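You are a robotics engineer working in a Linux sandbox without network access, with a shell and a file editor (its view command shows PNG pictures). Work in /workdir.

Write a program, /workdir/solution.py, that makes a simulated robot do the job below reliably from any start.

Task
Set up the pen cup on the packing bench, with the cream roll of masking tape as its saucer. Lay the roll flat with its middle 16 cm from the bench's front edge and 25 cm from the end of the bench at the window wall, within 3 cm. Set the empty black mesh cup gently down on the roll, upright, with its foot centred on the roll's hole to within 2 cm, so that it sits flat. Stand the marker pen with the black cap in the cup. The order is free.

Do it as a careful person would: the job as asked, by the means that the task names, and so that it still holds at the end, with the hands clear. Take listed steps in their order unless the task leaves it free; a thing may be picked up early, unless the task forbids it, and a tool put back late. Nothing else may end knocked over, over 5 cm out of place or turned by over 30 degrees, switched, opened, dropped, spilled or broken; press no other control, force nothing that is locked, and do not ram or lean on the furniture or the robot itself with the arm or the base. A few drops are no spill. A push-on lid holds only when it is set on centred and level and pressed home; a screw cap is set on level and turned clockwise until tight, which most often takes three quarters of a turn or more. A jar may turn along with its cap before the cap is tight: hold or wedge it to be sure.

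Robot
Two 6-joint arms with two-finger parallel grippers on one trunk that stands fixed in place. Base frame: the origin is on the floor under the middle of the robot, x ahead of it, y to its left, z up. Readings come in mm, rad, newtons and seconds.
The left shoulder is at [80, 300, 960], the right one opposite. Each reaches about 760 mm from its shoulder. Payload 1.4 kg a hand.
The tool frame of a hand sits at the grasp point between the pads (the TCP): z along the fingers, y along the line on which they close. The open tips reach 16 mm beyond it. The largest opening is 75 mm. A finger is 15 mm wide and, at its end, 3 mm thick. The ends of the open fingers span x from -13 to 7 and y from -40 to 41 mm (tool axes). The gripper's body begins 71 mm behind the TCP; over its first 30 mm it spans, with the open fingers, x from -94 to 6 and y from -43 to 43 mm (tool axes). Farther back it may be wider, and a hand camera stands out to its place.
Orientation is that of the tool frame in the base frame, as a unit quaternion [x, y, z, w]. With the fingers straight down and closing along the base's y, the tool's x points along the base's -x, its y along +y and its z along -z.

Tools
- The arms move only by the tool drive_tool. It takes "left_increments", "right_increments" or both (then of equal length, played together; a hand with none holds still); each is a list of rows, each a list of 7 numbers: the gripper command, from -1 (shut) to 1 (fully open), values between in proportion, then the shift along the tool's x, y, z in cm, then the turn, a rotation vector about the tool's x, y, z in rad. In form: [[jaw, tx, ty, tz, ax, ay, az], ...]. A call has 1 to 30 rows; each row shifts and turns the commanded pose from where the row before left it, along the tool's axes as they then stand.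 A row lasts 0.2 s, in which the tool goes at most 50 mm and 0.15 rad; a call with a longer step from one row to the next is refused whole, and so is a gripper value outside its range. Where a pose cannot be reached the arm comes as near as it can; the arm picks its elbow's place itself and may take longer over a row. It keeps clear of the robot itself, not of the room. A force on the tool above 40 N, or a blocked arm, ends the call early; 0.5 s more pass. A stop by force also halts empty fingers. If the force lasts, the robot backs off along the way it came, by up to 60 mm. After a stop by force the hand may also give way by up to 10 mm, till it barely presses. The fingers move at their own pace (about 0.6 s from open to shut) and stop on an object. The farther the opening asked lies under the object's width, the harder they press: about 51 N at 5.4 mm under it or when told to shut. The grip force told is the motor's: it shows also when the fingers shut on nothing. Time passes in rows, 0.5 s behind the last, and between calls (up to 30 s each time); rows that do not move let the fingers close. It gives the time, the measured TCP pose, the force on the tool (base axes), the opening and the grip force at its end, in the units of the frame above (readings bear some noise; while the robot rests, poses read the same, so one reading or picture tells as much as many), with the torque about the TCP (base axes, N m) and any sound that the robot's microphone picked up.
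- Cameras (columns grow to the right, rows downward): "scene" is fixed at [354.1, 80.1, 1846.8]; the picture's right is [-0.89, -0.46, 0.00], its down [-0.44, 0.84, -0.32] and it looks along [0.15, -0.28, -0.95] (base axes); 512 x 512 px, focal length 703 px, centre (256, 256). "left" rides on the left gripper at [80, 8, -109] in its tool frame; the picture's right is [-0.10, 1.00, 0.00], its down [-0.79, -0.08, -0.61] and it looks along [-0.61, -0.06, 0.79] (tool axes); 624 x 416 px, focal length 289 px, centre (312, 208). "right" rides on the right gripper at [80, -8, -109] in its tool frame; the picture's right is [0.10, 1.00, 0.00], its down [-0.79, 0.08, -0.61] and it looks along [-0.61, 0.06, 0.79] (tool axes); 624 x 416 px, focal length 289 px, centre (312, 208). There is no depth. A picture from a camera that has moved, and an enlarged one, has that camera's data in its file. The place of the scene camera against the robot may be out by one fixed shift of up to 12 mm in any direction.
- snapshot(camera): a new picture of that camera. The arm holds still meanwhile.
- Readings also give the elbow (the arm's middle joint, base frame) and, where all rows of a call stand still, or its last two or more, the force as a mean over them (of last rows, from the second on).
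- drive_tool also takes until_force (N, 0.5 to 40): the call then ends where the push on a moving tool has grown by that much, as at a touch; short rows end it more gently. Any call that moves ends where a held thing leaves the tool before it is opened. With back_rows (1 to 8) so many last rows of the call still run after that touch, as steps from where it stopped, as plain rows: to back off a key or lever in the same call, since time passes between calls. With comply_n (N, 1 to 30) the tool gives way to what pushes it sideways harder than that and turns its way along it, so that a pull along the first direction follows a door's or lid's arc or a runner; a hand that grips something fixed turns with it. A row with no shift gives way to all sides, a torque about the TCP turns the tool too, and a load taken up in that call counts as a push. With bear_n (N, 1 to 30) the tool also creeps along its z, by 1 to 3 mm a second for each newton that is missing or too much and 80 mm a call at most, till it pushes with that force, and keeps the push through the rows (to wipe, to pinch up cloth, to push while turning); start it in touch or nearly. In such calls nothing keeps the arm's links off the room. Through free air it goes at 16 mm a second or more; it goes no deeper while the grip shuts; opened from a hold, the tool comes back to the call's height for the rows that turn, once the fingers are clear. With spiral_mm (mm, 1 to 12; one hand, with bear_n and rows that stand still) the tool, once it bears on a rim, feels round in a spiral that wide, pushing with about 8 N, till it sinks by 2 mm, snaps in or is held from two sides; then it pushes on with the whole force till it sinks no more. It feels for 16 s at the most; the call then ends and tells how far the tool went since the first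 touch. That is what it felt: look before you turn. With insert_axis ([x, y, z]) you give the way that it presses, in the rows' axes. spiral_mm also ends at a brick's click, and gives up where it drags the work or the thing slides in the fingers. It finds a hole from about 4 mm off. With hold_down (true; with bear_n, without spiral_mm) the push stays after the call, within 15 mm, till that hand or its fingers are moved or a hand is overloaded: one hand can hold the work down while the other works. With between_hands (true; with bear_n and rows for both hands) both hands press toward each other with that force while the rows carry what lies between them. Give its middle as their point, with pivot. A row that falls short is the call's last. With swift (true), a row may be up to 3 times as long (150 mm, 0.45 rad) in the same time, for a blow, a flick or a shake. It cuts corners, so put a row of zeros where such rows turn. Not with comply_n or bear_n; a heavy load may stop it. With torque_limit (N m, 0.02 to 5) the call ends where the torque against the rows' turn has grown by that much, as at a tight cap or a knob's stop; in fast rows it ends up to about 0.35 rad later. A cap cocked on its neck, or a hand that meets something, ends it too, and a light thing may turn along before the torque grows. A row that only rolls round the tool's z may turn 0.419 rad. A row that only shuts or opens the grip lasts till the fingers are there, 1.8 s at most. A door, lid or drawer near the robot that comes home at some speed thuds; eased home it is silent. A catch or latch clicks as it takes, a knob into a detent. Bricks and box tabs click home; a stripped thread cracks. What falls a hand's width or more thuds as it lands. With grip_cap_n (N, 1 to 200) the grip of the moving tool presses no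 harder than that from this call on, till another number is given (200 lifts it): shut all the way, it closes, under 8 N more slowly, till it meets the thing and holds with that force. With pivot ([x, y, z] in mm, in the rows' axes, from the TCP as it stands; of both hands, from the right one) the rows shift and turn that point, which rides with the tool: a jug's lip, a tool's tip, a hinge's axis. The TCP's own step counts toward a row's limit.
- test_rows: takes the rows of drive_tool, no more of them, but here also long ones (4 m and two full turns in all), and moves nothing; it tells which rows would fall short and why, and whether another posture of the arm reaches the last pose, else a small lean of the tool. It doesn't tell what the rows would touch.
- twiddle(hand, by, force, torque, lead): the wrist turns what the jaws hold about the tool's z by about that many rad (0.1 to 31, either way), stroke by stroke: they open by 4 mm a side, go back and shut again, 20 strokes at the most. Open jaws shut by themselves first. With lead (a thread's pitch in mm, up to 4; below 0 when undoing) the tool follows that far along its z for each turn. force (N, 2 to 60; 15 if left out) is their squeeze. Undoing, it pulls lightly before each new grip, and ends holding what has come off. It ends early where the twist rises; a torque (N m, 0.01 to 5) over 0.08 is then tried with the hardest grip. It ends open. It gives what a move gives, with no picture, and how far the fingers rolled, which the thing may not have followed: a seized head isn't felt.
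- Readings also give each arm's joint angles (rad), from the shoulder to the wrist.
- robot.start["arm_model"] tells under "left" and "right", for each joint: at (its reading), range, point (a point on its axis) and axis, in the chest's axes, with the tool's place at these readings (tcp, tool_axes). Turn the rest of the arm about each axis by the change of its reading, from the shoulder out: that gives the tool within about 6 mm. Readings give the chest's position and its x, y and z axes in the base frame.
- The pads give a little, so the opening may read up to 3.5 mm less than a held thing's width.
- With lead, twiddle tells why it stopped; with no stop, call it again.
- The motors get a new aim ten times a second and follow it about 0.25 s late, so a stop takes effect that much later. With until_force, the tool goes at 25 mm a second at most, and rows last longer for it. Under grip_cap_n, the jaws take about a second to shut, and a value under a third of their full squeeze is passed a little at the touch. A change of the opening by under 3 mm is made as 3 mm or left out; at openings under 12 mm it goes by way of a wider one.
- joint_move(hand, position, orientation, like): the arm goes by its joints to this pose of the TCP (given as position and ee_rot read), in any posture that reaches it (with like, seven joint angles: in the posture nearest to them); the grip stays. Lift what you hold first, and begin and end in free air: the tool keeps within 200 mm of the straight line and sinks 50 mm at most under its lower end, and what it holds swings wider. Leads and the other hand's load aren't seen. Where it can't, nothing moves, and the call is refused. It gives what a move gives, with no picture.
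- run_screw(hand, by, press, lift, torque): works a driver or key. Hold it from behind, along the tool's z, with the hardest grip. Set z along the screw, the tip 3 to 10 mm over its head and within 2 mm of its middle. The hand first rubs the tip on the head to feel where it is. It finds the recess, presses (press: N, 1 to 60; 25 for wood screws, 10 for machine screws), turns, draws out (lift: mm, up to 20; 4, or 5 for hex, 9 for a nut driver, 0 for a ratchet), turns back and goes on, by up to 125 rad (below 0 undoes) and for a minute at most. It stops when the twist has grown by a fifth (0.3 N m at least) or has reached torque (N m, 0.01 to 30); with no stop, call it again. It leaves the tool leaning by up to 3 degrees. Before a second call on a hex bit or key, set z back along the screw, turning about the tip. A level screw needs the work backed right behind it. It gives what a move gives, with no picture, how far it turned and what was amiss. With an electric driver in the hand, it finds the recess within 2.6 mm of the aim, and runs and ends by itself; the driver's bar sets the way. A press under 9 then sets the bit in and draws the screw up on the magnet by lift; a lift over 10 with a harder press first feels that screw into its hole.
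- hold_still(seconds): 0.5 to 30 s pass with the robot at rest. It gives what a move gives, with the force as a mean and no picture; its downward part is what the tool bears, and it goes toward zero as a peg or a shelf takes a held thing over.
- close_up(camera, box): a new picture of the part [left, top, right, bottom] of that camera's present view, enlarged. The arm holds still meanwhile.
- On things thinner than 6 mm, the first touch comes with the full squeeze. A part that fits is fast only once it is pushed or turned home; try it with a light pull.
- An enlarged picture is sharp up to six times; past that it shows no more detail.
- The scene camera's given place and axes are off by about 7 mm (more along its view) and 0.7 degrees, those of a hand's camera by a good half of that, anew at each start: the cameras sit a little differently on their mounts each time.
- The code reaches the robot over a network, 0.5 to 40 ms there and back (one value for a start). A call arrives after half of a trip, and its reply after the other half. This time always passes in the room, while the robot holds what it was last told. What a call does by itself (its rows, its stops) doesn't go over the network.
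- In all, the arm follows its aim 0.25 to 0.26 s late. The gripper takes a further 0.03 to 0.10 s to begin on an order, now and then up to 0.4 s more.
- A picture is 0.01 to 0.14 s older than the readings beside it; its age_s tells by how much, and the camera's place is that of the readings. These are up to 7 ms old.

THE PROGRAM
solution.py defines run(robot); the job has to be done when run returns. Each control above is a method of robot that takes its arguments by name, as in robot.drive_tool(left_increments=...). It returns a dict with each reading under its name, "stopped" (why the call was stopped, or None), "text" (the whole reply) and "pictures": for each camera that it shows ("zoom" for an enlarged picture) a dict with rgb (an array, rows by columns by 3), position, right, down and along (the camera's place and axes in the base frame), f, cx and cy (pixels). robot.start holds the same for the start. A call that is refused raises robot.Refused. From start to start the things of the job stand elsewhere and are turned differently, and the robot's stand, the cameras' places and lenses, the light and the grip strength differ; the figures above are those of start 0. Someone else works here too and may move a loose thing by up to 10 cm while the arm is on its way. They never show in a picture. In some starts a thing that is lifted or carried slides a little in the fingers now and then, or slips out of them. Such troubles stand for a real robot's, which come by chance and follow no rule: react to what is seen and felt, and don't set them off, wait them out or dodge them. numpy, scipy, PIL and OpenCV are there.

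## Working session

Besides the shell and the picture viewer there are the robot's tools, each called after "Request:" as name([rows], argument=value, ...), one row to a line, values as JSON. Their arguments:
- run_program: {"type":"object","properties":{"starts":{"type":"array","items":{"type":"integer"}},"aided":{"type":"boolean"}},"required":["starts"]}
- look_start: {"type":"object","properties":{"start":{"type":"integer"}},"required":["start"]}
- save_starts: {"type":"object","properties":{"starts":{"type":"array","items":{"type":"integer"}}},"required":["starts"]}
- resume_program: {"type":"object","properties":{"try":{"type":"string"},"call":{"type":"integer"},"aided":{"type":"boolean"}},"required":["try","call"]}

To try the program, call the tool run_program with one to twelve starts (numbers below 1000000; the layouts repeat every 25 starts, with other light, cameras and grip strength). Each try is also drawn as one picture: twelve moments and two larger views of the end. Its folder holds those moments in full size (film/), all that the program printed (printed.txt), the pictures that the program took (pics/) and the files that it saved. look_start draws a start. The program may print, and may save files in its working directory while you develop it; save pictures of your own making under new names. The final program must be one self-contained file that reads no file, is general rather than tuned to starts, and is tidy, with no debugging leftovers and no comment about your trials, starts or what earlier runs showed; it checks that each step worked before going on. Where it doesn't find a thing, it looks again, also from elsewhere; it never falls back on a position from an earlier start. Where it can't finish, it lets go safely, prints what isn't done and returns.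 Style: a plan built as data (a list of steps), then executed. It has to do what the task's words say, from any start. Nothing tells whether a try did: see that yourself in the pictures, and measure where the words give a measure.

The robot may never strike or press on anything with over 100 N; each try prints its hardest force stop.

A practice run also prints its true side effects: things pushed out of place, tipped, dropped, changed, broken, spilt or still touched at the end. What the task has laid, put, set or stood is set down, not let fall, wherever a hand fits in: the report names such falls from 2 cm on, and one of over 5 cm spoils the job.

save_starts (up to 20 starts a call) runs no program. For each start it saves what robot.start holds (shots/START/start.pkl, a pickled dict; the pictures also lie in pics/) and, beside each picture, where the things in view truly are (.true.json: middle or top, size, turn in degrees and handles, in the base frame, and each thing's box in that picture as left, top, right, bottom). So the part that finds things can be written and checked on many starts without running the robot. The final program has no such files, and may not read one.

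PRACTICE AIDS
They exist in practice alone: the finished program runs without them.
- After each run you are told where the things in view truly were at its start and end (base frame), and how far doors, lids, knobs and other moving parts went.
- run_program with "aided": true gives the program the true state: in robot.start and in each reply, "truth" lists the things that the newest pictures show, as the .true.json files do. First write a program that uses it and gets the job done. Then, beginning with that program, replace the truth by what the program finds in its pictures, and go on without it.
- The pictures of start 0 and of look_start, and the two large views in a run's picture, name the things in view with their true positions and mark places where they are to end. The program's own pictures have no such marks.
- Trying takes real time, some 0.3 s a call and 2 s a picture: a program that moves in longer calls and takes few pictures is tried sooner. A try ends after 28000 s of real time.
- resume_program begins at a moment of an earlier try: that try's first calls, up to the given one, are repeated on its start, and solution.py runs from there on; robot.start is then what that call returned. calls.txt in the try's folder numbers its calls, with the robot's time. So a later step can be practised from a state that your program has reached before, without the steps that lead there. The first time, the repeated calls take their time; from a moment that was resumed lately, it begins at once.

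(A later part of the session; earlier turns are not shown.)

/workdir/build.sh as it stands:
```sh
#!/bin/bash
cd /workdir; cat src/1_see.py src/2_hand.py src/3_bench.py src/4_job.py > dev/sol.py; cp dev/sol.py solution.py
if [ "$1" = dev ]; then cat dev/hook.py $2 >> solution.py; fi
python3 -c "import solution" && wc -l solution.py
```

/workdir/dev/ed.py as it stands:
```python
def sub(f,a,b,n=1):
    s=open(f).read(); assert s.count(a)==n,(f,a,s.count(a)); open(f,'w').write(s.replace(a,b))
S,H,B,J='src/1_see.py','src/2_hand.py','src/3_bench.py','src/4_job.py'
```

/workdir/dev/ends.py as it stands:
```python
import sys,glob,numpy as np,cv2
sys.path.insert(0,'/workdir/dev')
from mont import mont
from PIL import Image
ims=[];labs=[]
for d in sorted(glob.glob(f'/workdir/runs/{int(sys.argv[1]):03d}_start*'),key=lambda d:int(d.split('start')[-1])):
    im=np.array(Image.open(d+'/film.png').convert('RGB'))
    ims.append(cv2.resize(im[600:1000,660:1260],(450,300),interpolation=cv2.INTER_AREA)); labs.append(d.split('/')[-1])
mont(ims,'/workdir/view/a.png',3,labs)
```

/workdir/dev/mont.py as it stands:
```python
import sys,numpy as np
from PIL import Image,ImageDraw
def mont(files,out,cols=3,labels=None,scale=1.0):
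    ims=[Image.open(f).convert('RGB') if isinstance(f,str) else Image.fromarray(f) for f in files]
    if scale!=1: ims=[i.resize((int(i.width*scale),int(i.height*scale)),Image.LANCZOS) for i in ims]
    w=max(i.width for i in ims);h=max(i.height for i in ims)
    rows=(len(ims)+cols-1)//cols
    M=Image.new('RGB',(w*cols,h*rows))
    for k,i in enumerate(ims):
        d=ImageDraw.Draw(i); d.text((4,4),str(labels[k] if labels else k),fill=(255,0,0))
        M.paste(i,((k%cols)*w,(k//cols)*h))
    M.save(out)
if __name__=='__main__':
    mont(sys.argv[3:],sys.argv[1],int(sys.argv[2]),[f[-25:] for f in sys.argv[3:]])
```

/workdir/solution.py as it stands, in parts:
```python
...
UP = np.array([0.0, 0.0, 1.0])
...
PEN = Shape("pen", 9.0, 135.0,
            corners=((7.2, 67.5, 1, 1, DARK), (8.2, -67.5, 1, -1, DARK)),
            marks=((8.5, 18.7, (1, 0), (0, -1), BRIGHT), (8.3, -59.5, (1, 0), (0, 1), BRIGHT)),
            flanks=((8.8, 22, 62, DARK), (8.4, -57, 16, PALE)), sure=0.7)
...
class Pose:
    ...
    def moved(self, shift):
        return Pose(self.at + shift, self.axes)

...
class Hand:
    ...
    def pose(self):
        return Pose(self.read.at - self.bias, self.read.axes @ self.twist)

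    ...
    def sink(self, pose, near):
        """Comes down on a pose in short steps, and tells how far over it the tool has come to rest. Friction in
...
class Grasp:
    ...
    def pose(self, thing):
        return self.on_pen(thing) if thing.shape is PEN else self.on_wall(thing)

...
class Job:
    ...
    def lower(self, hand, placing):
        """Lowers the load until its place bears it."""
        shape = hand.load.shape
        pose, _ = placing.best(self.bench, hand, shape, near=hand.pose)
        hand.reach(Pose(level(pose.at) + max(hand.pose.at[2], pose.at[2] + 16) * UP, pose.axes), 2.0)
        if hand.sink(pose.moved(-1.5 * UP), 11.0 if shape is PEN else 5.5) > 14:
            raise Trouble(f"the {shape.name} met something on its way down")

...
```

```bash
cd /workdir && grep -n -v "^      v" runs/040_start61/log.txt | cut -c1-230 | sed -n 20,110p
```

```text
54:   [51 t49] choose: right tilt -32 turn 0 side -1
55:   [51 t49] choose: right tilt -32 turn 0 side -1
56:   ** TRUE MOVE marker pen [387.0, -82.0, 859.0] yaw 99.0 -> [405.0, -143.0, 859.0] yaw 99.0 call 52 tag None
57:   ** TRUE MOVE marker pen [406.0, -148.0, 859.0] yaw 99.0 -> [414.0, -176.0, 859.0] yaw 98.0 call 54 tag recheck
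61:the pen has been moved by 77 mm
64:   [55 t56] recheck: saw cup pen roll
65:   [55 t56] choose: right tilt -32 turn 0 side -1
69:the pen has been moved by 21 mm
72:   [59 t60] recheck: saw cup pen roll
73:   [59 t60] choose: right tilt -32 turn 0 side -1
78:   [63 t62] recheck: saw cup pen roll
80:   [63 t62] match: right pen d[  1.2   2.3 -17.2] 1.6deg bias [ -7.1  11.9 -12.2] twist [-0.6  2.3 -1.5] mounts 5
81:   [63 t62] choose: right tilt -32 turn 0 side -1
83:   [66 t65] match: right pen d[-2.4  0.6  5.1] 0.5deg bias [-9.9 12.4 -7.1] twist [-0.8  2.3 -1.8] mounts 5
84:   [69 t69] sink: miss [0.8 0.3 0.7] [ 0.  -0.1 -0. ] lag [ 1.8 -0.8  4.6] F 1.7
86:   [70 t69] match: right pen d[-0.5  1.6  0.6] 0.5deg bias [-10.4  14.   -6.5] twist [-0.8  2.3 -1.8] mounts 5
87:   [75 t73] sink: miss [ 0.6 -0.6  3.9] [ 0.1 -0.1  0. ] lag [ 3.  -1.6  6.5] F 2.2
88:   [76 t74] set_jaw: 0 -> 15.5
89:   !! call 78 stopped in row 5 (right hand): the held thing left the tool; the commanded pose is now the measured one ['stopped in row 5 (right hand): the held thing left the tool; the commanded pose is now the measured one']
90:the right hand was stopped: stopped in row 5 (right hand): the held thing left the tool; the commanded pose is now the measured one
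100:   [85 t85] survey: corner [ 348. -305.] 0.6 dz -21.4 cup [341.7 214. ] z899 t0 roll [162.5 248.1] z862 t0 pen [ 68.1 120.3] z859 t90 stands False TRUE roll[504, -50, 862]t0 cup[684, -85, 899]t0 pen[410, -178, 859]t0
101:set the cup on the roll
102:   [85 t85] choose: right tilt -40 turn -12 side -1
103:   [85 t85] choose: right tilt -40 turn -12 side -1
108:   [89 t93] recheck: saw cup pen roll
110:   [89 t93] match: right pen d[-0.3  1.  -6.6] 0.6deg bias [-10.1  14.9 -13.1] twist [-0.4  2.2 -1.4] mounts 5
111:   [89 t93] choose: right tilt -40 turn -12 side -1
113:   [91 t96] match: right pen d[-2.  -1.7  8.4] 0.8deg bias [-12.1  13.2  -4.7] twist [-0.5  2.2 -1.5] mounts 5
114:   [94 t100] sink: miss [-0.  -0.4  0.5] [-0.2  0.  -0. ] lag [ 0.7 -1.9  3.5] F 0.7
116:   [95 t100] match: right pen d[-0.  -1.2  0.8] 1.9deg bias [-12.2  11.9  -3.9] twist [-1.7  2.6 -2.8] mounts 5
117:   [100 t104] sink: miss [-1.   1.6  1.8] [0.4 0.5 0.3] lag [0.3 0.2 3.3] F 2.3
118:   [101 t105] set_jaw: 0 -> 15.5
121:   [104 t108] check_load: [10.  -0.1  6.4] [-0.719, 0.015, 0.695] tilt 93.1 err [ 3.2 -8.2  3.9] open 15.5 TRUE roll[504, -50, 862]t0 cup[684, -85, 899]t0 pen[403, -179, 881]t3
125:   [105 t108] recheck: saw cup roll
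128:   [107 t114] check_load: [ 9.4 -1.3  5.5] [-0.726, 0.015, 0.687] tilt 89.8 err [ 5.7  4.  15.7] open 15.5 TRUE roll[504, -50, 862]t0 cup[684, -85, 899]t0 pen[573, 29, 873]t8
132:   [108 t114] recheck: saw cup
133:   [117 t122] sink: miss [ 2.4  0.6 21. ] [-0.1 -0.7 -0. ] lag [0.3 0.7 4.8] F -0.6
134:the pen met something on its way down
135:   [127 t135] sink: miss [0.8 0.2 7.1] [ 0.1 -0.  -0. ] lag [ 1.7 -0.2  5.9] F 2.4
136:   release marker pen fell [0. 0. 0.]
146:   [135 t144] survey: corner [ 348. -305.] 0.6 dz -21.4 cup [341.7 214.1] z899 t0 roll [162.5 248.1] z862 t0 pen [ 63.2 127.2] z859 t90 stands False TRUE roll[504, -50, 862]t0 cup[684, -85, 899]t0 pen[405, -171, 859]t0
147:set the cup on the roll
148:   [135 t144] choose: right tilt -32 turn 0 side -1
149:   [135 t144] choose: right tilt -32 turn 0 side -1
154:   [139 t151] recheck: saw cup pen roll
156:   [139 t151] match: right pen d[ 4.9 -2.7 -1.5] 1.8deg bias [-5.4  8.1 -5.4] twist [-0.7  2.6 -1.4] mounts 5
157:   [139 t151] choose: right tilt -32 turn 0 side -1
159:   [141 t153] match: right pen d[-1.3  3.1  0.5] 0.7deg bias [-7.2 11.3 -4.9] twist [-1.   2.6 -1.8] mounts 5
160:   [145 t158] sink: miss [ 0.9 -0.6  0.8] [-0.  -0.1  0.3] lag [ 1.5 -0.8  4.3] F 0.7
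162:   [146 t158] match: right pen d[-0.   2.9  0.3] 1.0deg bias [-7.9 14.3 -4.6] twist [-1.4  2.6 -2.4] mounts 5
163:   [151 t162] sink: miss [ 0.4 -1.   3.5] [ 0.1  0.2 -0.2] lag [ 1.9 -1.5  5.4] F 3.9
164:   [152 t163] set_jaw: 0 -> 15.5
167:   [155 t166] check_load: [-31.2   0.5  31. ] [-0.822, 0.001, 0.57] tilt 92.9 err [ 0.3 -9.2  5.4] open 15.5 TRUE roll[504, -50, 862]t0 cup[684, -85, 899]t0 pen[403, -171, 882]t3
171:   [156 t166] recheck: saw cup roll
174:   [159 t173] check_load: [-31.   -0.1  30.6] [-0.821, 0.001, 0.571] tilt 90.1 err [-0.8  1.6 13.6] open 15.5 TRUE roll[504, -50, 862]t0 cup[684, -85, 899]t0 pen[584, 53, 884]t6
178:   [160 t173] recheck: saw cup roll
179:   [169 t182] sink: miss [ 1.9  2.3 15.9] [ 0.7 -0.9 -0.1] lag [1.2 2.1 7.9] F 0.0
180:the pen met something on its way down
181:   [177 t194] sink: miss [-0.6 -0.1  9.7] [0.1 0.2 0.2] lag [-0.4 -0.8  3. ] F 1.4
182:   release marker pen fell [ 0.  0. -2.]
192:   [185 t202] survey: corner [ 348. -305.] 0.6 dz -21.4 cup [341.7 214. ] z899 t0 roll [162.5 248.1] z862 t0 pen [ 62.1 135.6] z859 t90 stands False TRUE roll[504, -50, 862]t0 cup[684, -85, 899]t0 pen[404, -163, 859]t0
193:set the cup on the roll
194:   [185 t202] choose: right tilt -40 turn -6 side -1
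195:   [185 t202] choose: right tilt -40 turn -6 side -1
200:   [189 t208] recheck: saw cup pen roll
202:   [189 t208] match: right pen d[ 3.6 -0.8  1.9] 1.5deg bias [-3.7 12.8 -2.7] twist [-0.4  2.5 -1.3] mounts 5
203:   [189 t208] choose: right tilt -40 turn -6 side -1
205:   [192 t211] match: right pen d[-1.7  1.   2.3] 0.6deg bias [-5.5 13.8 -0.4] twist [-0.8  2.6 -1.7] mounts 5
206:   [196 t216] sink: miss [ 0.7  0.4 -0.5] [ 0.3 -0.4  0.2] lag [-0.1  0.1  3.2] F 2.1
208:   [197 t216] match: right pen d[-1.7 -4.4  3.4] 1.0deg bias [-7.2  9.3  2.9] twist [-1.   2.6 -2. ] mounts 5
209:   [202 t220] sink: miss [ 1.1  1.2 -0.4] [-0.2  0.5  0.1] lag [1.  1.3 4.7] F 1.4
210:   [203 t221] set_jaw: 0 -> 15.2
213:   [206 t224] check_load: [ 4.6 -0.1  8.4] [-0.752, 0.002, 0.659] tilt 91.6 err [ 0.5 -3.6  2. ] open 15.2 TRUE roll[504, -50, 862]t0 cup[684, -85, 899]t0 pen[400, -164, 882]t1
217:   [207 t224] recheck: saw cup roll
220:   [209 t230] check_load: [ 5.5 -0.4  8.8] [-0.745, 0.001, 0.667] tilt 90.6 err [-0.1  6.4  8.9] open 15.2 TRUE roll[504, -50, 862]t0 cup[684, -85, 899]t0 pen[586, 38, 882]t3
224:   [210 t230] recheck: saw cup roll
225:   [215 t235] sink: miss [ 0.1 -0.3 10. ] [-0.2 -0.1 -0.4] lag [-0.7 -1.1 -1.8] F 1.7
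226:   release marker pen fell [0. 0. 0.]
236:   [222 t243] survey: corner [ 348. -305.] 0.6 dz -21.4 cup [341.7 214.1] z899 t0 roll [162.5 248.1] z862 t0 pen [246.3 337.3] z859 t90 stands False TRUE roll[504, -50, 862]t0 cup[684, -85, 899]t0 pen[588, 38, 859]t0
237:set the cup on the roll
238:   [222 t243] choose: right tilt 54 turn 20 side 1
243:   [226 t249] recheck: saw cup pen roll
245:   [226 t249] match: right cup d[2.7 1.8 5.5] 0.7deg bias [-4.1 10.3  9. ] twist [-0.6  2.5 -2.5] mounts 5
246:   [226 t249] choose: right tilt 54 turn 30 side 1
248:   [229 t253] match: right cup d[-0.3 -4.   2.1] 0.5deg bias [-4.6  7.  10.7] twist [-0.9  2.3 -2.1] mounts 5
249:   [230 t255] sink: miss [-1.3  1.2 -4.5] [-0.3  2.  -0. ] lag [-2.4  1.4 -9.8] F 1.1
251:   [231 t255] match: right cup d[0.4 0.3 1.1] 0.7deg bias [-4.7  7.2 11.7] twist [-0.9  3.  -1.9] mounts 5
252:   [232 t256] sink: miss [-0.7 -0.2  0.7] [-0.4  1.6  0. ] lag [ -2.5   0.6 -10.6] F 1.1
253:   [233 t257] set_jaw: 0 -> 5.5
255:   [236 t260] check_load: [ 34.  -38.   27.3] [-0.792, 0.037, -0.61] tilt 1.7 err [-0.6  2.7  1.3] open 5.5 TRUE roll[504, -50, 862]t0 cup[679, -86, 924]t2 pen[588, 38, 859]t0
259:   [237 t260] recheck: saw pen
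```

```bash
cd /workdir && python3 - <<'EOF'
import sys; sys.path.insert(0,'dev')
from ed import *
sub(J, '''        if hand.sink(pose.moved(-1.5 * UP), 11.0 if shape is PEN else 5.5) > 14:
''', '''        near, too_high = (11.0, 24.0) if shape is PEN else (5.5, 14.0)
        if hand.sink(pose.moved(-1.5 * UP), near) > too_high:
''')
EOF
./build.sh && awk 'length>120' solution.py | wc -l && cp solution.py cand_041.py && cp -r src src_041
```

```text
1572 solution.py
0
```

Request:
run_program(starts=[148,149,150,151,152,153,154,155,156,157,158,159])

```text
start 148: the program ran to its end; ended at 166 s after 150 calls; force stops 0; side effects: none; picture: runs/041_start148/film.png
truly, at the start (base frame, mm): masking tape middle [337.0, -169.0, 862.0], turned 180.0 degrees; pen pot middle [620.0, -78.0, 899.0], turned -129.0 degrees; marker pen middle [341.0, 81.0, 859.0], turned -95.0 degrees; pick-up card middle [430.0, 130.0, 850.0], turned -86.0 degrees; rubber stamp middle [590.0, 150.0, 889.0], turned -82.0 degrees; parcel scale middle [705.0, 400.0, 1060.0], turned -90.0 degrees; tape dispenser middle [750.0, -180.0, 886.0], turned 0.0 degrees; top drawer middle [511.0, 30.0, 641.0], slid to 0.0 (shut 0.0, open 328.0); ink pad middle [754.0, 130.0, 857.0], turned -90.0 degrees
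truly, at the end (base frame, mm): masking tape middle [455.0, -52.0, 862.0], turned -170.0 degrees; pen pot middle [463.0, -53.0, 924.0], turned -120.0 degrees; marker pen middle [482.0, -52.0, 945.0], turned -174.0 degrees; parcel scale tare button middle [506.0, 340.0, 914.0], slid to -0.0 (shut 0.0, open 2.0); pick-up card middle [430.0, 130.0, 850.0], turned -86.0 degrees; rubber stamp middle [590.0, 150.0, 889.0], turned -82.0 degrees
truly, parts that move: top drawer slides from 0 (shut) to 328 (open) mm: 0 at the start, 0 to 0 on the way, 0 at the end; parcel scale tare button slides from 0 (shut) to 2 (open) mm: -0 at the start, -0 to -0 on the way, -0 at the end; ink pad lid turns from 0 (shut) to 170 (open) degrees: 170 at the start, 170 to 170 on the way, 170 at the end
lay the roll at its place
set the cup on the roll
stand the pen in the cup
all done

start 149: the program ran to its end; ended at 190 s after 180 calls; force stops 0; side effects: none; picture: runs/041_start149/film.png
truly, at the start (base frame, mm): masking tape middle [433.0, -184.0, 862.0], turned -94.0 degrees; pen pot middle [676.0, -41.0, 899.0], turned 24.0 degrees; marker pen middle [429.0, -27.0, 859.0], turned 112.0 degrees; pick-up card middle [530.0, 130.0, 850.0], turned -86.0 degrees; rubber stamp middle [690.0, 150.0, 889.0], turned -82.0 degrees; top drawer middle [611.0, 30.0, 641.0], slid to 0.0 (shut 0.0, open 328.0); parcel scale middle [805.0, 400.0, 1060.0], turned -90.0 degrees
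truly, at the end (base frame, mm): masking tape middle [553.0, -49.0, 862.0], turned -84.0 degrees; pen pot middle [560.0, -45.0, 924.0], turned 30.0 degrees; marker pen middle [576.0, -34.0, 945.0], turned -150.0 degrees; pick-up card middle [530.0, 130.0, 850.0], turned -86.0 degrees
truly, parts that move: top drawer slides from 0 (shut) to 328 (open) mm: 0 at the start, 0 to 0 on the way, 0 at the end; parcel scale tare button slides from 0 (shut) to 2 (open) mm: -0 at the start, -0 to -0 on the way, -0 at the end; ink pad lid turns from 0 (shut) to 170 (open) degrees: 170 at the start, 170 to 170 on the way, 170 at the end; second drawer slides from 0 (shut) to 328 (open) mm: 0 at the start, 0 to 0 on the way, 0 at the end
lay the roll at its place
set the cup on the roll
stand the pen in the cup
the right hand was stopped: stopped in row 6 (right hand): the held thing left the tool; the commanded pose is now the measured one
stand the pen in the cup
all done

start 150: the program ran to its end; ended at 234 s after 222 calls; force stops 0; side effects: none; picture: runs/041_start150/film.png
truly, at the start (base frame, mm): masking tape middle [522.0, -182.0, 862.0], turned -156.0 degrees; pen pot middle [665.0, -205.0, 899.0], turned 38.0 degrees; marker pen middle [406.0, -24.0, 859.0], turned -87.0 degrees; pick-up card middle [530.0, 130.0, 850.0], turned -86.0 degrees; rubber stamp middle [690.0, 150.0, 889.0], turned -82.0 degrees; top drawer middle [611.0, 30.0, 641.0], slid to 0.0 (shut 0.0, open 328.0); parcel scale middle [805.0, 400.0, 1060.0], turned -90.0 degrees
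truly, at the end (base frame, mm): masking tape middle [554.0, -46.0, 862.0], turned -147.0 degrees; pen pot middle [563.0, -47.0, 924.0], turned 96.0 degrees; marker pen middle [581.0, -47.0, 946.0], turned 180.0 degrees; pick-up card middle [530.0, 130.0, 850.0], turned -86.0 degrees
truly, parts that move: top drawer slides from 0 (shut) to 328 (open) mm: 0 at the start, 0 to 0 on the way, 0 at the end; parcel scale tare button slides from 0 (shut) to 2 (open) mm: -0 at the start, -0 to -0 on the way, -0 at the end; second drawer slides from 0 (shut) to 328 (open) mm: 0 at the start, 0 to 0 on the way, 0 at the end; ink pad lid turns from 0 (shut) to 170 (open) degrees: 170 at the start, 170 to 170 on the way, 170 at the end
lay the roll at its place
the roll has been moved by 59 mm
the roll is no longer where it was
lay the roll at its place
set the cup on the roll
the right hand was stopped: stopped in row 7 (right hand): the held thing left the tool; the commanded pose is now the measured one
set the cup on the roll
set the cup on the roll
stand the pen in the cup
all done

start 151: the program ran to its end; ended at 169 s after 159 calls; force stops 0; side effects: none; picture: runs/041_start151/film.png
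truly, at the start (base frame, mm): masking tape middle [393.0, -219.0, 862.0], turned -79.0 degrees; pen pot middle [655.0, -268.0, 899.0], turned -34.0 degrees; marker pen middle [382.0, -38.0, 859.0], turned 95.0 degrees; parcel scale tare button middle [556.0, 290.0, 914.0], slid to -0.0 (shut 0.0, open 2.0); pick-up card middle [480.0, 80.0, 850.0], turned -86.0 degrees; rubber stamp middle [640.0, 100.0, 889.0], turned -82.0 degrees; parcel scale middle [755.0, 350.0, 1060.0], turned -90.0 degrees; top drawer middle [561.0, -20.0, 641.0], slid to 0.0 (shut 0.0, open 328.0)
truly, at the end (base frame, mm): masking tape middle [505.0, -97.0, 862.0], turned -52.0 degrees; pen pot middle [513.0, -98.0, 924.0], turned -13.0 degrees; marker pen middle [530.0, -101.0, 946.0], turned 164.0 degrees; parcel scale tare button middle [556.0, 290.0, 914.0], slid to -0.0 (shut 0.0, open 2.0); pick-up card middle [480.0, 80.0, 850.0], turned -86.0 degrees
truly, parts that move: parcel scale tare button slides from 0 (shut) to 2 (open) mm: -0 at the start, -0 to -0 on the way, -0 at the end; top drawer slides from 0 (shut) to 328 (open) mm: 0 at the start, 0 to 0 on the way, 0 at the end; ink pad lid turns from 0 (shut) to 170 (open) degrees: 170 at the start, 170 to 170 on the way, 170 at the end; second drawer slides from 0 (shut) to 328 (open) mm: 0 at the start, 0 to 0 on the way, 0 at the end
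lay the roll at its place
the roll has been moved by 64 mm
set the cup on the roll
stand the pen in the cup
all done

start 152: the program ran to its end; ended at 274 s after 248 calls; force stops 0; side effects: none; picture: runs/041_start152/film.png
truly, at the start (base frame, mm): masking tape middle [448.0, -105.0, 862.0], turned 60.0 degrees; pen pot middle [649.0, -257.0, 899.0], turned -130.0 degrees; marker pen middle [420.0, 70.0, 859.0], turned -96.0 degrees; parcel scale tare button middle [606.0, 340.0, 914.0], slid to -0.0 (shut 0.0, open 2.0); pick-up card middle [530.0, 130.0, 850.0], turned -86.0 degrees; rubber stamp middle [690.0, 150.0, 889.0], turned -82.0 degrees; top drawer middle [611.0, 30.0, 641.0], slid to 0.0 (shut 0.0, open 328.0); parcel scale middle [805.0, 400.0, 1060.0], turned -90.0 degrees
truly, at the end (base frame, mm): masking tape middle [553.0, -47.0, 862.0], turned 64.0 degrees; pen pot middle [562.0, -49.0, 924.0], turned -75.0 degrees; marker pen middle [580.0, -53.0, 945.0], turned -178.0 degrees; parcel scale tare button middle [606.0, 340.0, 914.0], slid to -0.0 (shut 0.0, open 2.0); pick-up card middle [530.0, 130.0, 850.0], turned -86.0 degrees
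truly, parts that move: parcel scale tare button slides from 0 (shut) to 2 (open) mm: -0 at the start, -0 to -0 on the way, -0 at the end; top drawer slides from 0 (shut) to 328 (open) mm: 0 at the start, 0 to 0 on the way, 0 at the end; ink pad lid turns from 0 (shut) to 170 (open) degrees: 170 at the start, 170 to 170 on the way, 170 at the end; second drawer slides from 0 (shut) to 328 (open) mm: 0 at the start, 0 to 0 on the way, 0 at the end
lay the roll at its place
the roll has been moved by 51 mm
set the cup on the roll
the right hand doesn't get where it is sent
set the cup on the roll
the right hand was stopped: stopped in row 8 (right hand): the held thing left the tool; the commanded pose is now the measured one
set the cup on the roll
stand the pen in the cup
all done

start 153: the program ran to its end; ended at 170 s after 157 calls; force stops 0; side effects: none; picture: runs/041_start153/film.png
truly, at the start (base frame, mm): masking tape middle [517.0, -199.0, 862.0], turned -42.0 degrees; pen pot middle [705.0, -50.0, 899.0], turned -156.0 degrees; marker pen middle [434.0, 21.0, 859.0], turned 104.0 degrees; parcel scale tare button middle [606.0, 340.0, 914.0], slid to -0.0 (shut 0.0, open 2.0); pick-up card middle [530.0, 130.0, 850.0], turned -86.0 degrees; rubber stamp middle [690.0, 150.0, 889.0], turned -82.0 degrees; top drawer middle [611.0, 30.0, 641.0], slid to 0.0 (shut 0.0, open 328.0); parcel scale middle [805.0, 400.0, 1060.0], turned -90.0 degrees
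truly, at the end (base frame, mm): masking tape middle [556.0, -48.0, 862.0], turned -28.0 degrees; pen pot middle [565.0, -49.0, 924.0], turned -152.0 degrees; marker pen middle [586.0, -49.0, 947.0], turned 166.0 degrees; parcel scale tare button middle [606.0, 340.0, 914.0], slid to -0.0 (shut 0.0, open 2.0); pick-up card middle [530.0, 130.0, 850.0], turned -86.0 degrees
truly, parts that move: parcel scale tare button slides from 0 (shut) to 2 (open) mm: -0 at the start, -0 to -0 on the way, -0 at the end; top drawer slides from 0 (shut) to 328 (open) mm: 0 at the start, 0 to 0 on the way, 0 at the end; ink pad lid turns from 0 (shut) to 170 (open) degrees: 170 at the start, 170 to 170 on the way, 170 at the end; second drawer slides from 0 (shut) to 328 (open) mm: 0 at the start, 0 to 0 on the way, 0 at the end
lay the roll at its place
set the cup on the roll
stand the pen in the cup
all done

start 154: the program ran to its end; ended at 157 s after 147 calls; force stops 0; side effects: none; picture: runs/041_start154/film.png
truly, at the start (base frame, mm): masking tape middle [490.0, -133.0, 862.0], turned 3.0 degrees; pen pot middle [679.0, -91.0, 899.0], turned -10.0 degrees; marker pen middle [360.0, -28.0, 859.0], turned -88.0 degrees; pick-up card middle [430.0, 130.0, 850.0], turned -86.0 degrees; rubber stamp middle [590.0, 150.0, 889.0], turned -82.0 degrees; parcel scale middle [705.0, 400.0, 1060.0], turned -90.0 degrees; tape dispenser middle [750.0, -180.0, 886.0], turned 0.0 degrees; ink pad middle [754.0, 130.0, 857.0], turned -90.0 degrees
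truly, at the end (base frame, mm): masking tape middle [453.0, -48.0, 862.0], turned 8.0 degrees; pen pot middle [461.0, -48.0, 924.0], turned -7.0 degrees; marker pen middle [480.0, -46.0, 946.0], turned -174.0 degrees; parcel scale tare button middle [506.0, 340.0, 914.0], slid to -0.0 (shut 0.0, open 2.0); pick-up card middle [430.0, 130.0, 850.0], turned -86.0 degrees; rubber stamp middle [590.0, 150.0, 889.0], turned -82.0 degrees; parcel scale middle [705.0, 400.0, 1060.0], turned -90.0 degrees
truly, parts that move: parcel scale tare button slides from 0 (shut) to 2 (open) mm: -0 at the start, -0 to -0 on the way, -0 at the end; ink pad lid turns from 0 (shut) to 170 (open) degrees: 170 at the start, 170 to 170 on the way, 170 at the end
lay the roll at its place
set the cup on the roll
stand the pen in the cup
all done

start 155: the program ran to its end; ended at 156 s after 140 calls; force stops 0; side effects: none; picture: runs/041_start155/film.png
truly, at the start (base frame, mm): masking tape middle [529.0, -244.0, 862.0], turned -68.0 degrees; pen pot middle [710.0, -66.0, 899.0], turned -152.0 degrees; marker pen middle [420.0, 47.0, 859.0], turned -114.0 degrees; pick-up card middle [530.0, 130.0, 850.0], turned -86.0 degrees; parcel scale tare button middle [606.0, 340.0, 914.0], slid to -0.0 (shut 0.0, open 2.0); rubber stamp middle [690.0, 150.0, 889.0], turned -82.0 degrees; top drawer middle [611.0, 30.0, 641.0], slid to 0.0 (shut 0.0, open 328.0); parcel scale middle [805.0, 400.0, 1060.0], turned -90.0 degrees
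truly, at the end (base frame, mm): masking tape middle [552.0, -49.0, 862.0], turned -44.0 degrees; pen pot middle [557.0, -46.0, 924.0], turned -149.0 degrees; marker pen middle [574.0, -38.0, 945.0], turned -145.0 degrees; parcel scale tare button middle [606.0, 340.0, 914.0], slid to -0.0 (shut 0.0, open 2.0); pick-up card middle [530.0, 130.0, 850.0], turned -86.0 degrees
truly, parts that move: parcel scale tare button slides from 0 (shut) to 2 (open) mm: -0 at the start, -0 to -0 on the way, -0 at the end; top drawer slides from 0 (shut) to 328 (open) mm: 0 at the start, 0 to 0 on the way, 0 at the end; ink pad lid turns from 0 (shut) to 170 (open) degrees: 170 at the start, 170 to 170 on the way, 170 at the end; second drawer slides from 0 (shut) to 328 (open) mm: 0 at the start, 0 to 0 on the way, 0 at the end
lay the roll at its place
set the cup on the roll
stand the pen in the cup
all done

start 156: the program ran to its end; ended at 191 s after 163 calls; force stops 0; side effects: none; picture: runs/041_start156/film.png
truly, at the start (base frame, mm): masking tape middle [492.0, -236.0, 862.0], turned -83.0 degrees; pen pot middle [679.0, -89.0, 899.0], turned 117.0 degrees; marker pen middle [426.0, -3.0, 859.0], turned 96.0 degrees; parcel scale tare button middle [606.0, 340.0, 914.0], slid to -0.0 (shut 0.0, open 2.0); pick-up card middle [530.0, 130.0, 850.0], turned -86.0 degrees; rubber stamp middle [690.0, 150.0, 889.0], turned -82.0 degrees; top drawer middle [611.0, 30.0, 641.0], slid to 0.0 (shut 0.0, open 328.0); parcel scale middle [805.0, 400.0, 1060.0], turned -90.0 degrees
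truly, at the end (base frame, mm): masking tape middle [555.0, -47.0, 862.0], turned -70.0 degrees; pen pot middle [562.0, -48.0, 924.0], turned 125.0 degrees; marker pen middle [576.0, -39.0, 943.0], turned -117.0 degrees; parcel scale tare button middle [606.0, 340.0, 914.0], slid to -0.0 (shut 0.0, open 2.0); pick-up card middle [530.0, 130.0, 850.0], turned -86.0 degrees
truly, parts that move: parcel scale tare button slides from 0 (shut) to 2 (open) mm: -0 at the start, -0 to -0 on the way, -0 at the end; top drawer slides from 0 (shut) to 328 (open) mm: 0 at the start, 0 to 0 on the way, 0 at the end; ink pad lid turns from 0 (shut) to 170 (open) degrees: 170 at the start, 170 to 170 on the way, 170 at the end; second drawer slides from 0 (shut) to 328 (open) mm: 0 at the start, 0 to 0 on the way, 0 at the end
lay the roll at its place
set the cup on the roll
stand the pen in the cup
the hand doesn't see the pen
stand the pen in the cup
all done

start 157: the program ran to its end; ended at 170 s after 149 calls; force stops 0; side effects: none; picture: runs/041_start157/film.png
truly, at the start (base frame, mm): masking tape middle [527.0, -220.0, 862.0], turned -92.0 degrees; pen pot middle [710.0, -45.0, 899.0], turned -83.0 degrees; marker pen middle [449.0, 10.0, 859.0], turned 71.0 degrees; parcel scale tare button middle [606.0, 340.0, 914.0], slid to -0.0 (shut 0.0, open 2.0); pick-up card middle [530.0, 130.0, 850.0], turned -86.0 degrees; rubber stamp middle [690.0, 150.0, 889.0], turned -82.0 degrees; top drawer middle [611.0, 30.0, 641.0], slid to 0.0 (shut 0.0, open 328.0); parcel scale middle [805.0, 400.0, 1060.0], turned -90.0 degrees
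truly, at the end (base frame, mm): masking tape middle [552.0, -49.0, 862.0], turned -82.0 degrees; pen pot middle [559.0, -42.0, 924.0], turned -113.0 degrees; marker pen middle [569.0, -24.0, 945.0], turned -90.0 degrees; parcel scale tare button middle [606.0, 340.0, 914.0], slid to -0.0 (shut 0.0, open 2.0); pick-up card middle [530.0, 130.0, 850.0], turned -86.0 degrees
truly, parts that move: parcel scale tare button slides from 0 (shut) to 2 (open) mm: -0 at the start, -0 to -0 on the way, -0 at the end; top drawer slides from 0 (shut) to 328 (open) mm: 0 at the start, 0 to 0 on the way, 0 at the end; ink pad lid turns from 0 (shut) to 170 (open) degrees: 170 at the start, 170 to 170 on the way, 170 at the end; second drawer slides from 0 (shut) to 328 (open) mm: 0 at the start, 0 to 0 on the way, 0 at the end
lay the roll at its place
set the cup on the roll
stand the pen in the cup
all done

start 158: the program ran to its end; ended at 171 s after 158 calls; force stops 0; side effects: none; picture: runs/041_start158/film.png
truly, at the start (base frame, mm): masking tape middle [491.0, -186.0, 862.0], turned 68.0 degrees; pen pot middle [691.0, -123.0, 899.0], turned -33.0 degrees; marker pen middle [440.0, -20.0, 859.0], turned -90.0 degrees; pick-up card middle [530.0, 130.0, 850.0], turned -86.0 degrees; rubber stamp middle [690.0, 150.0, 889.0], turned -82.0 degrees; top drawer middle [611.0, 30.0, 641.0], slid to 0.0 (shut 0.0, open 328.0); parcel scale middle [805.0, 400.0, 1060.0], turned -90.0 degrees
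truly, at the end (base frame, mm): masking tape middle [550.0, -58.0, 862.0], turned 91.0 degrees; pen pot middle [561.0, -61.0, 924.0], turned -29.0 degrees; marker pen middle [567.0, -72.0, 944.0], turned 98.0 degrees; pick-up card middle [530.0, 130.0, 850.0], turned -86.0 degrees
truly, parts that move: top drawer slides from 0 (shut) to 328 (open) mm: 0 at the start, 0 to 0 on the way, 0 at the end; parcel scale tare button slides from 0 (shut) to 2 (open) mm: -0 at the start, -0 to -0 on the way, -0 at the end; ink pad lid turns from 0 (shut) to 170 (open) degrees: 170 at the start, 170 to 170 on the way, 170 at the end; second drawer slides from 0 (shut) to 328 (open) mm: 0 at the start, 0 to 0 on the way, 0 at the end
lay the roll at its place
the roll has been moved by 87 mm
set the cup on the roll
stand the pen in the cup
all done

start 159: the program ran to its end; ended at 237 s after 214 calls; force stops 0; side effects: none; picture: runs/041_start159/film.png
truly, at the start (base frame, mm): masking tape middle [479.0, -229.0, 862.0], turned -107.0 degrees; pen pot middle [713.0, -48.0, 899.0], turned -137.0 degrees; marker pen middle [413.0, -43.0, 859.0], turned 97.0 degrees; parcel scale tare button middle [606.0, 340.0, 914.0], slid to -0.0 (shut 0.0, open 2.0); pick-up card middle [530.0, 130.0, 850.0], turned -86.0 degrees; rubber stamp middle [690.0, 150.0, 889.0], turned -82.0 degrees; top drawer middle [611.0, 30.0, 641.0], slid to 0.0 (shut 0.0, open 328.0); parcel scale middle [805.0, 400.0, 1060.0], turned -90.0 degrees
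truly, at the end (base frame, mm): masking tape middle [556.0, -52.0, 862.0], turned -95.0 degrees; pen pot middle [564.0, -52.0, 924.0], turned -120.0 degrees; marker pen middle [582.0, -52.0, 946.0], turned 164.0 degrees; parcel scale tare button middle [606.0, 340.0, 914.0], slid to -0.0 (shut 0.0, open 2.0); pick-up card middle [530.0, 130.0, 850.0], turned -86.0 degrees
truly, parts that move: parcel scale tare button slides from 0 (shut) to 2 (open) mm: -0 at the start, -0 to -0 on the way, -0 at the end; top drawer slides from 0 (shut) to 328 (open) mm: 0 at the start, 0 to 0 on the way, 0 at the end; ink pad lid turns from 0 (shut) to 170 (open) degrees: 170 at the start, 170 to 170 on the way, 170 at the end; second drawer slides from 0 (shut) to 328 (open) mm: 0 at the start, 0 to 0 on the way, 0 at the end
lay the roll at its place
set the cup on the roll
the right hand was stopped: stopped in row 5 (right hand): the held thing left the tool; the commanded pose is now the measured one
set the cup on the roll
set the cup on the roll
stand the pen in the cup
all done
```

```bash
cd /workdir && python3 dev/ends.py 041
```

```text
(no output)
```

View /workdir/view/a.png

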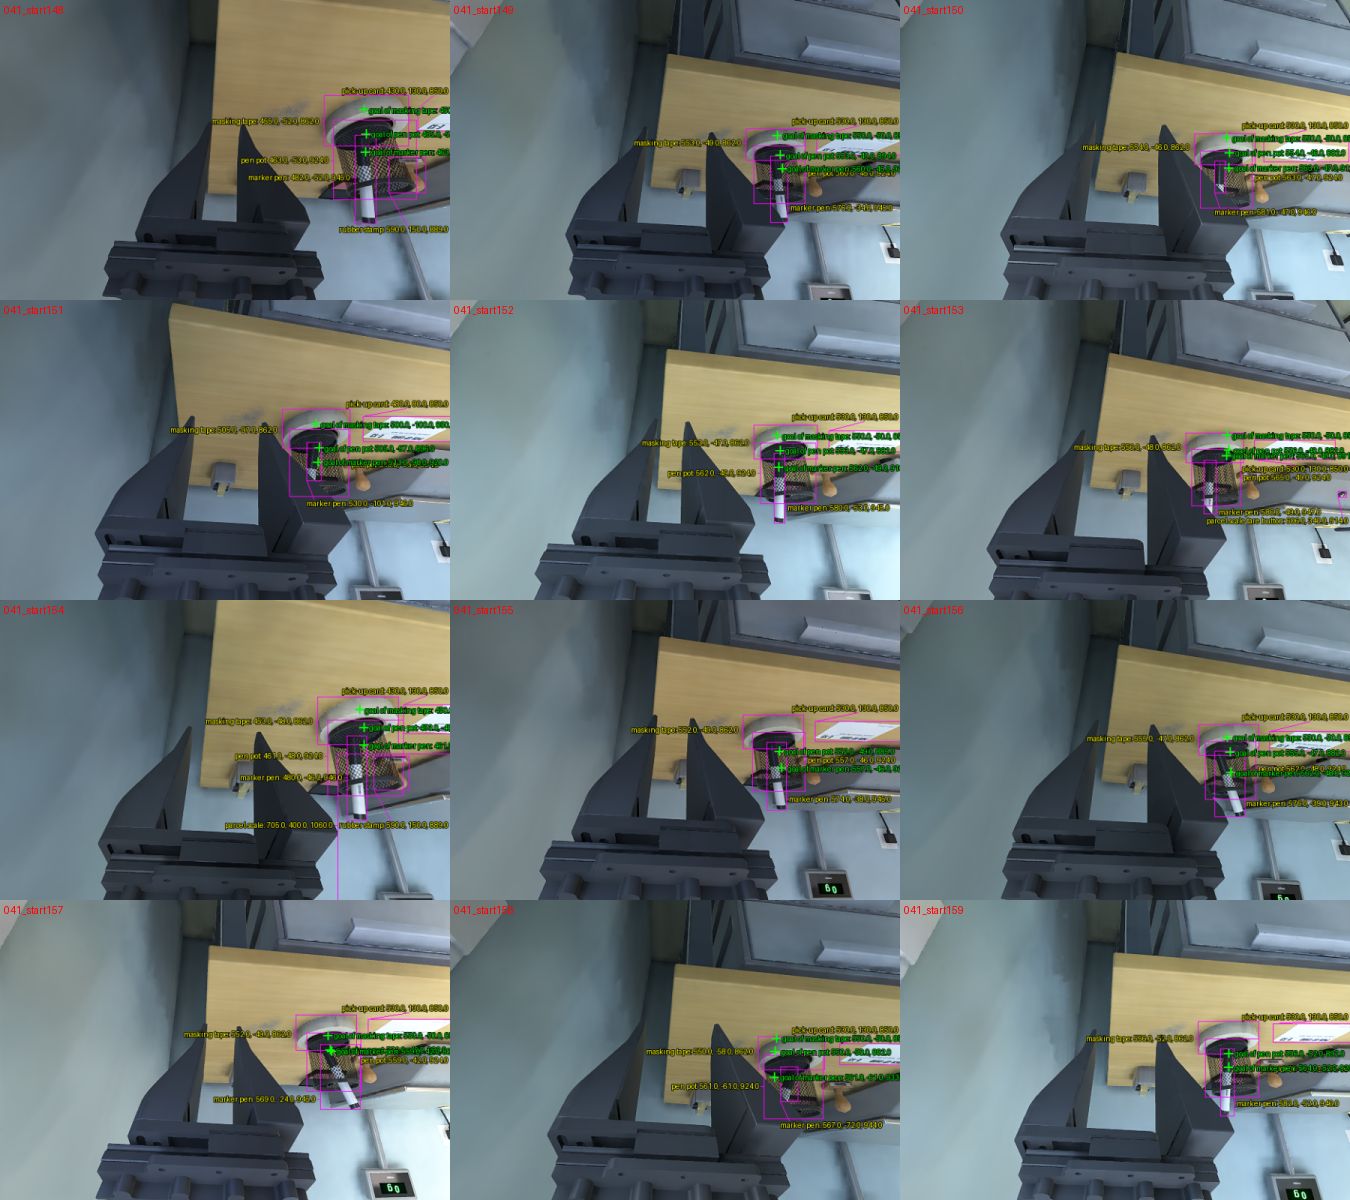

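```bash
cd /workdir && cp solution.py good_041.py; grep -n -i "" runs/041_start152/calls.txt | sed -n 85,130p | cut -c1-200
```

```text
85:85 85.9 s snapshot
86:86 90.0 s drive_tool
87:87 90.7 s drive_tool
88:88 90.8 s snapshot
89:89 90.9 s snapshot
90:90 92.1 s drive_tool
91:91 93.0 s drive_tool
92:92 94.0 s drive_tool
93:93 94.7 s drive_tool
94:94 96.2 s drive_tool
95:95 100.2 s drive_tool
96:96 101.0 s drive_tool
97:97 101.7 s drive_tool
98:98 102.5 s drive_tool
99:99 104.0 s drive_tool
100:100 105.5 s drive_tool
101:101 106.5 s drive_tool
102:102 107.2 s drive_tool
103:103 108.0 s drive_tool
104:104 108.7 s drive_tool
105:105 109.4 s drive_tool
106:106 110.2 s drive_tool
107:107 110.9 s drive_tool
108:108 111.7 s drive_tool
109:109 112.4 s drive_tool
110:110 113.1 s drive_tool
111:111 113.9 s drive_tool
112:112 114.6 s drive_tool
113:113 115.3 s drive_tool
114:114 116.1 s drive_tool
115:115 116.8 s drive_tool
116:116 118.6 s drive_tool
117:117 119.7 s drive_tool
118:118 122.0 s drive_tool
119:119 125.2 s drive_tool
120:120 125.3 s snapshot
121:121 125.7 s close_up
122:122 126.2 s close_up
123:123 127.6 s close_up
124:124 129.2 s drive_tool
125:125 132.0 s drive_tool
126:126 132.1 s snapshot
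127:127 132.1 s snapshot
128:128 135.0 s drive_tool
129:129 135.0 s snapshot
130:130 136.7 s drive_tool
```

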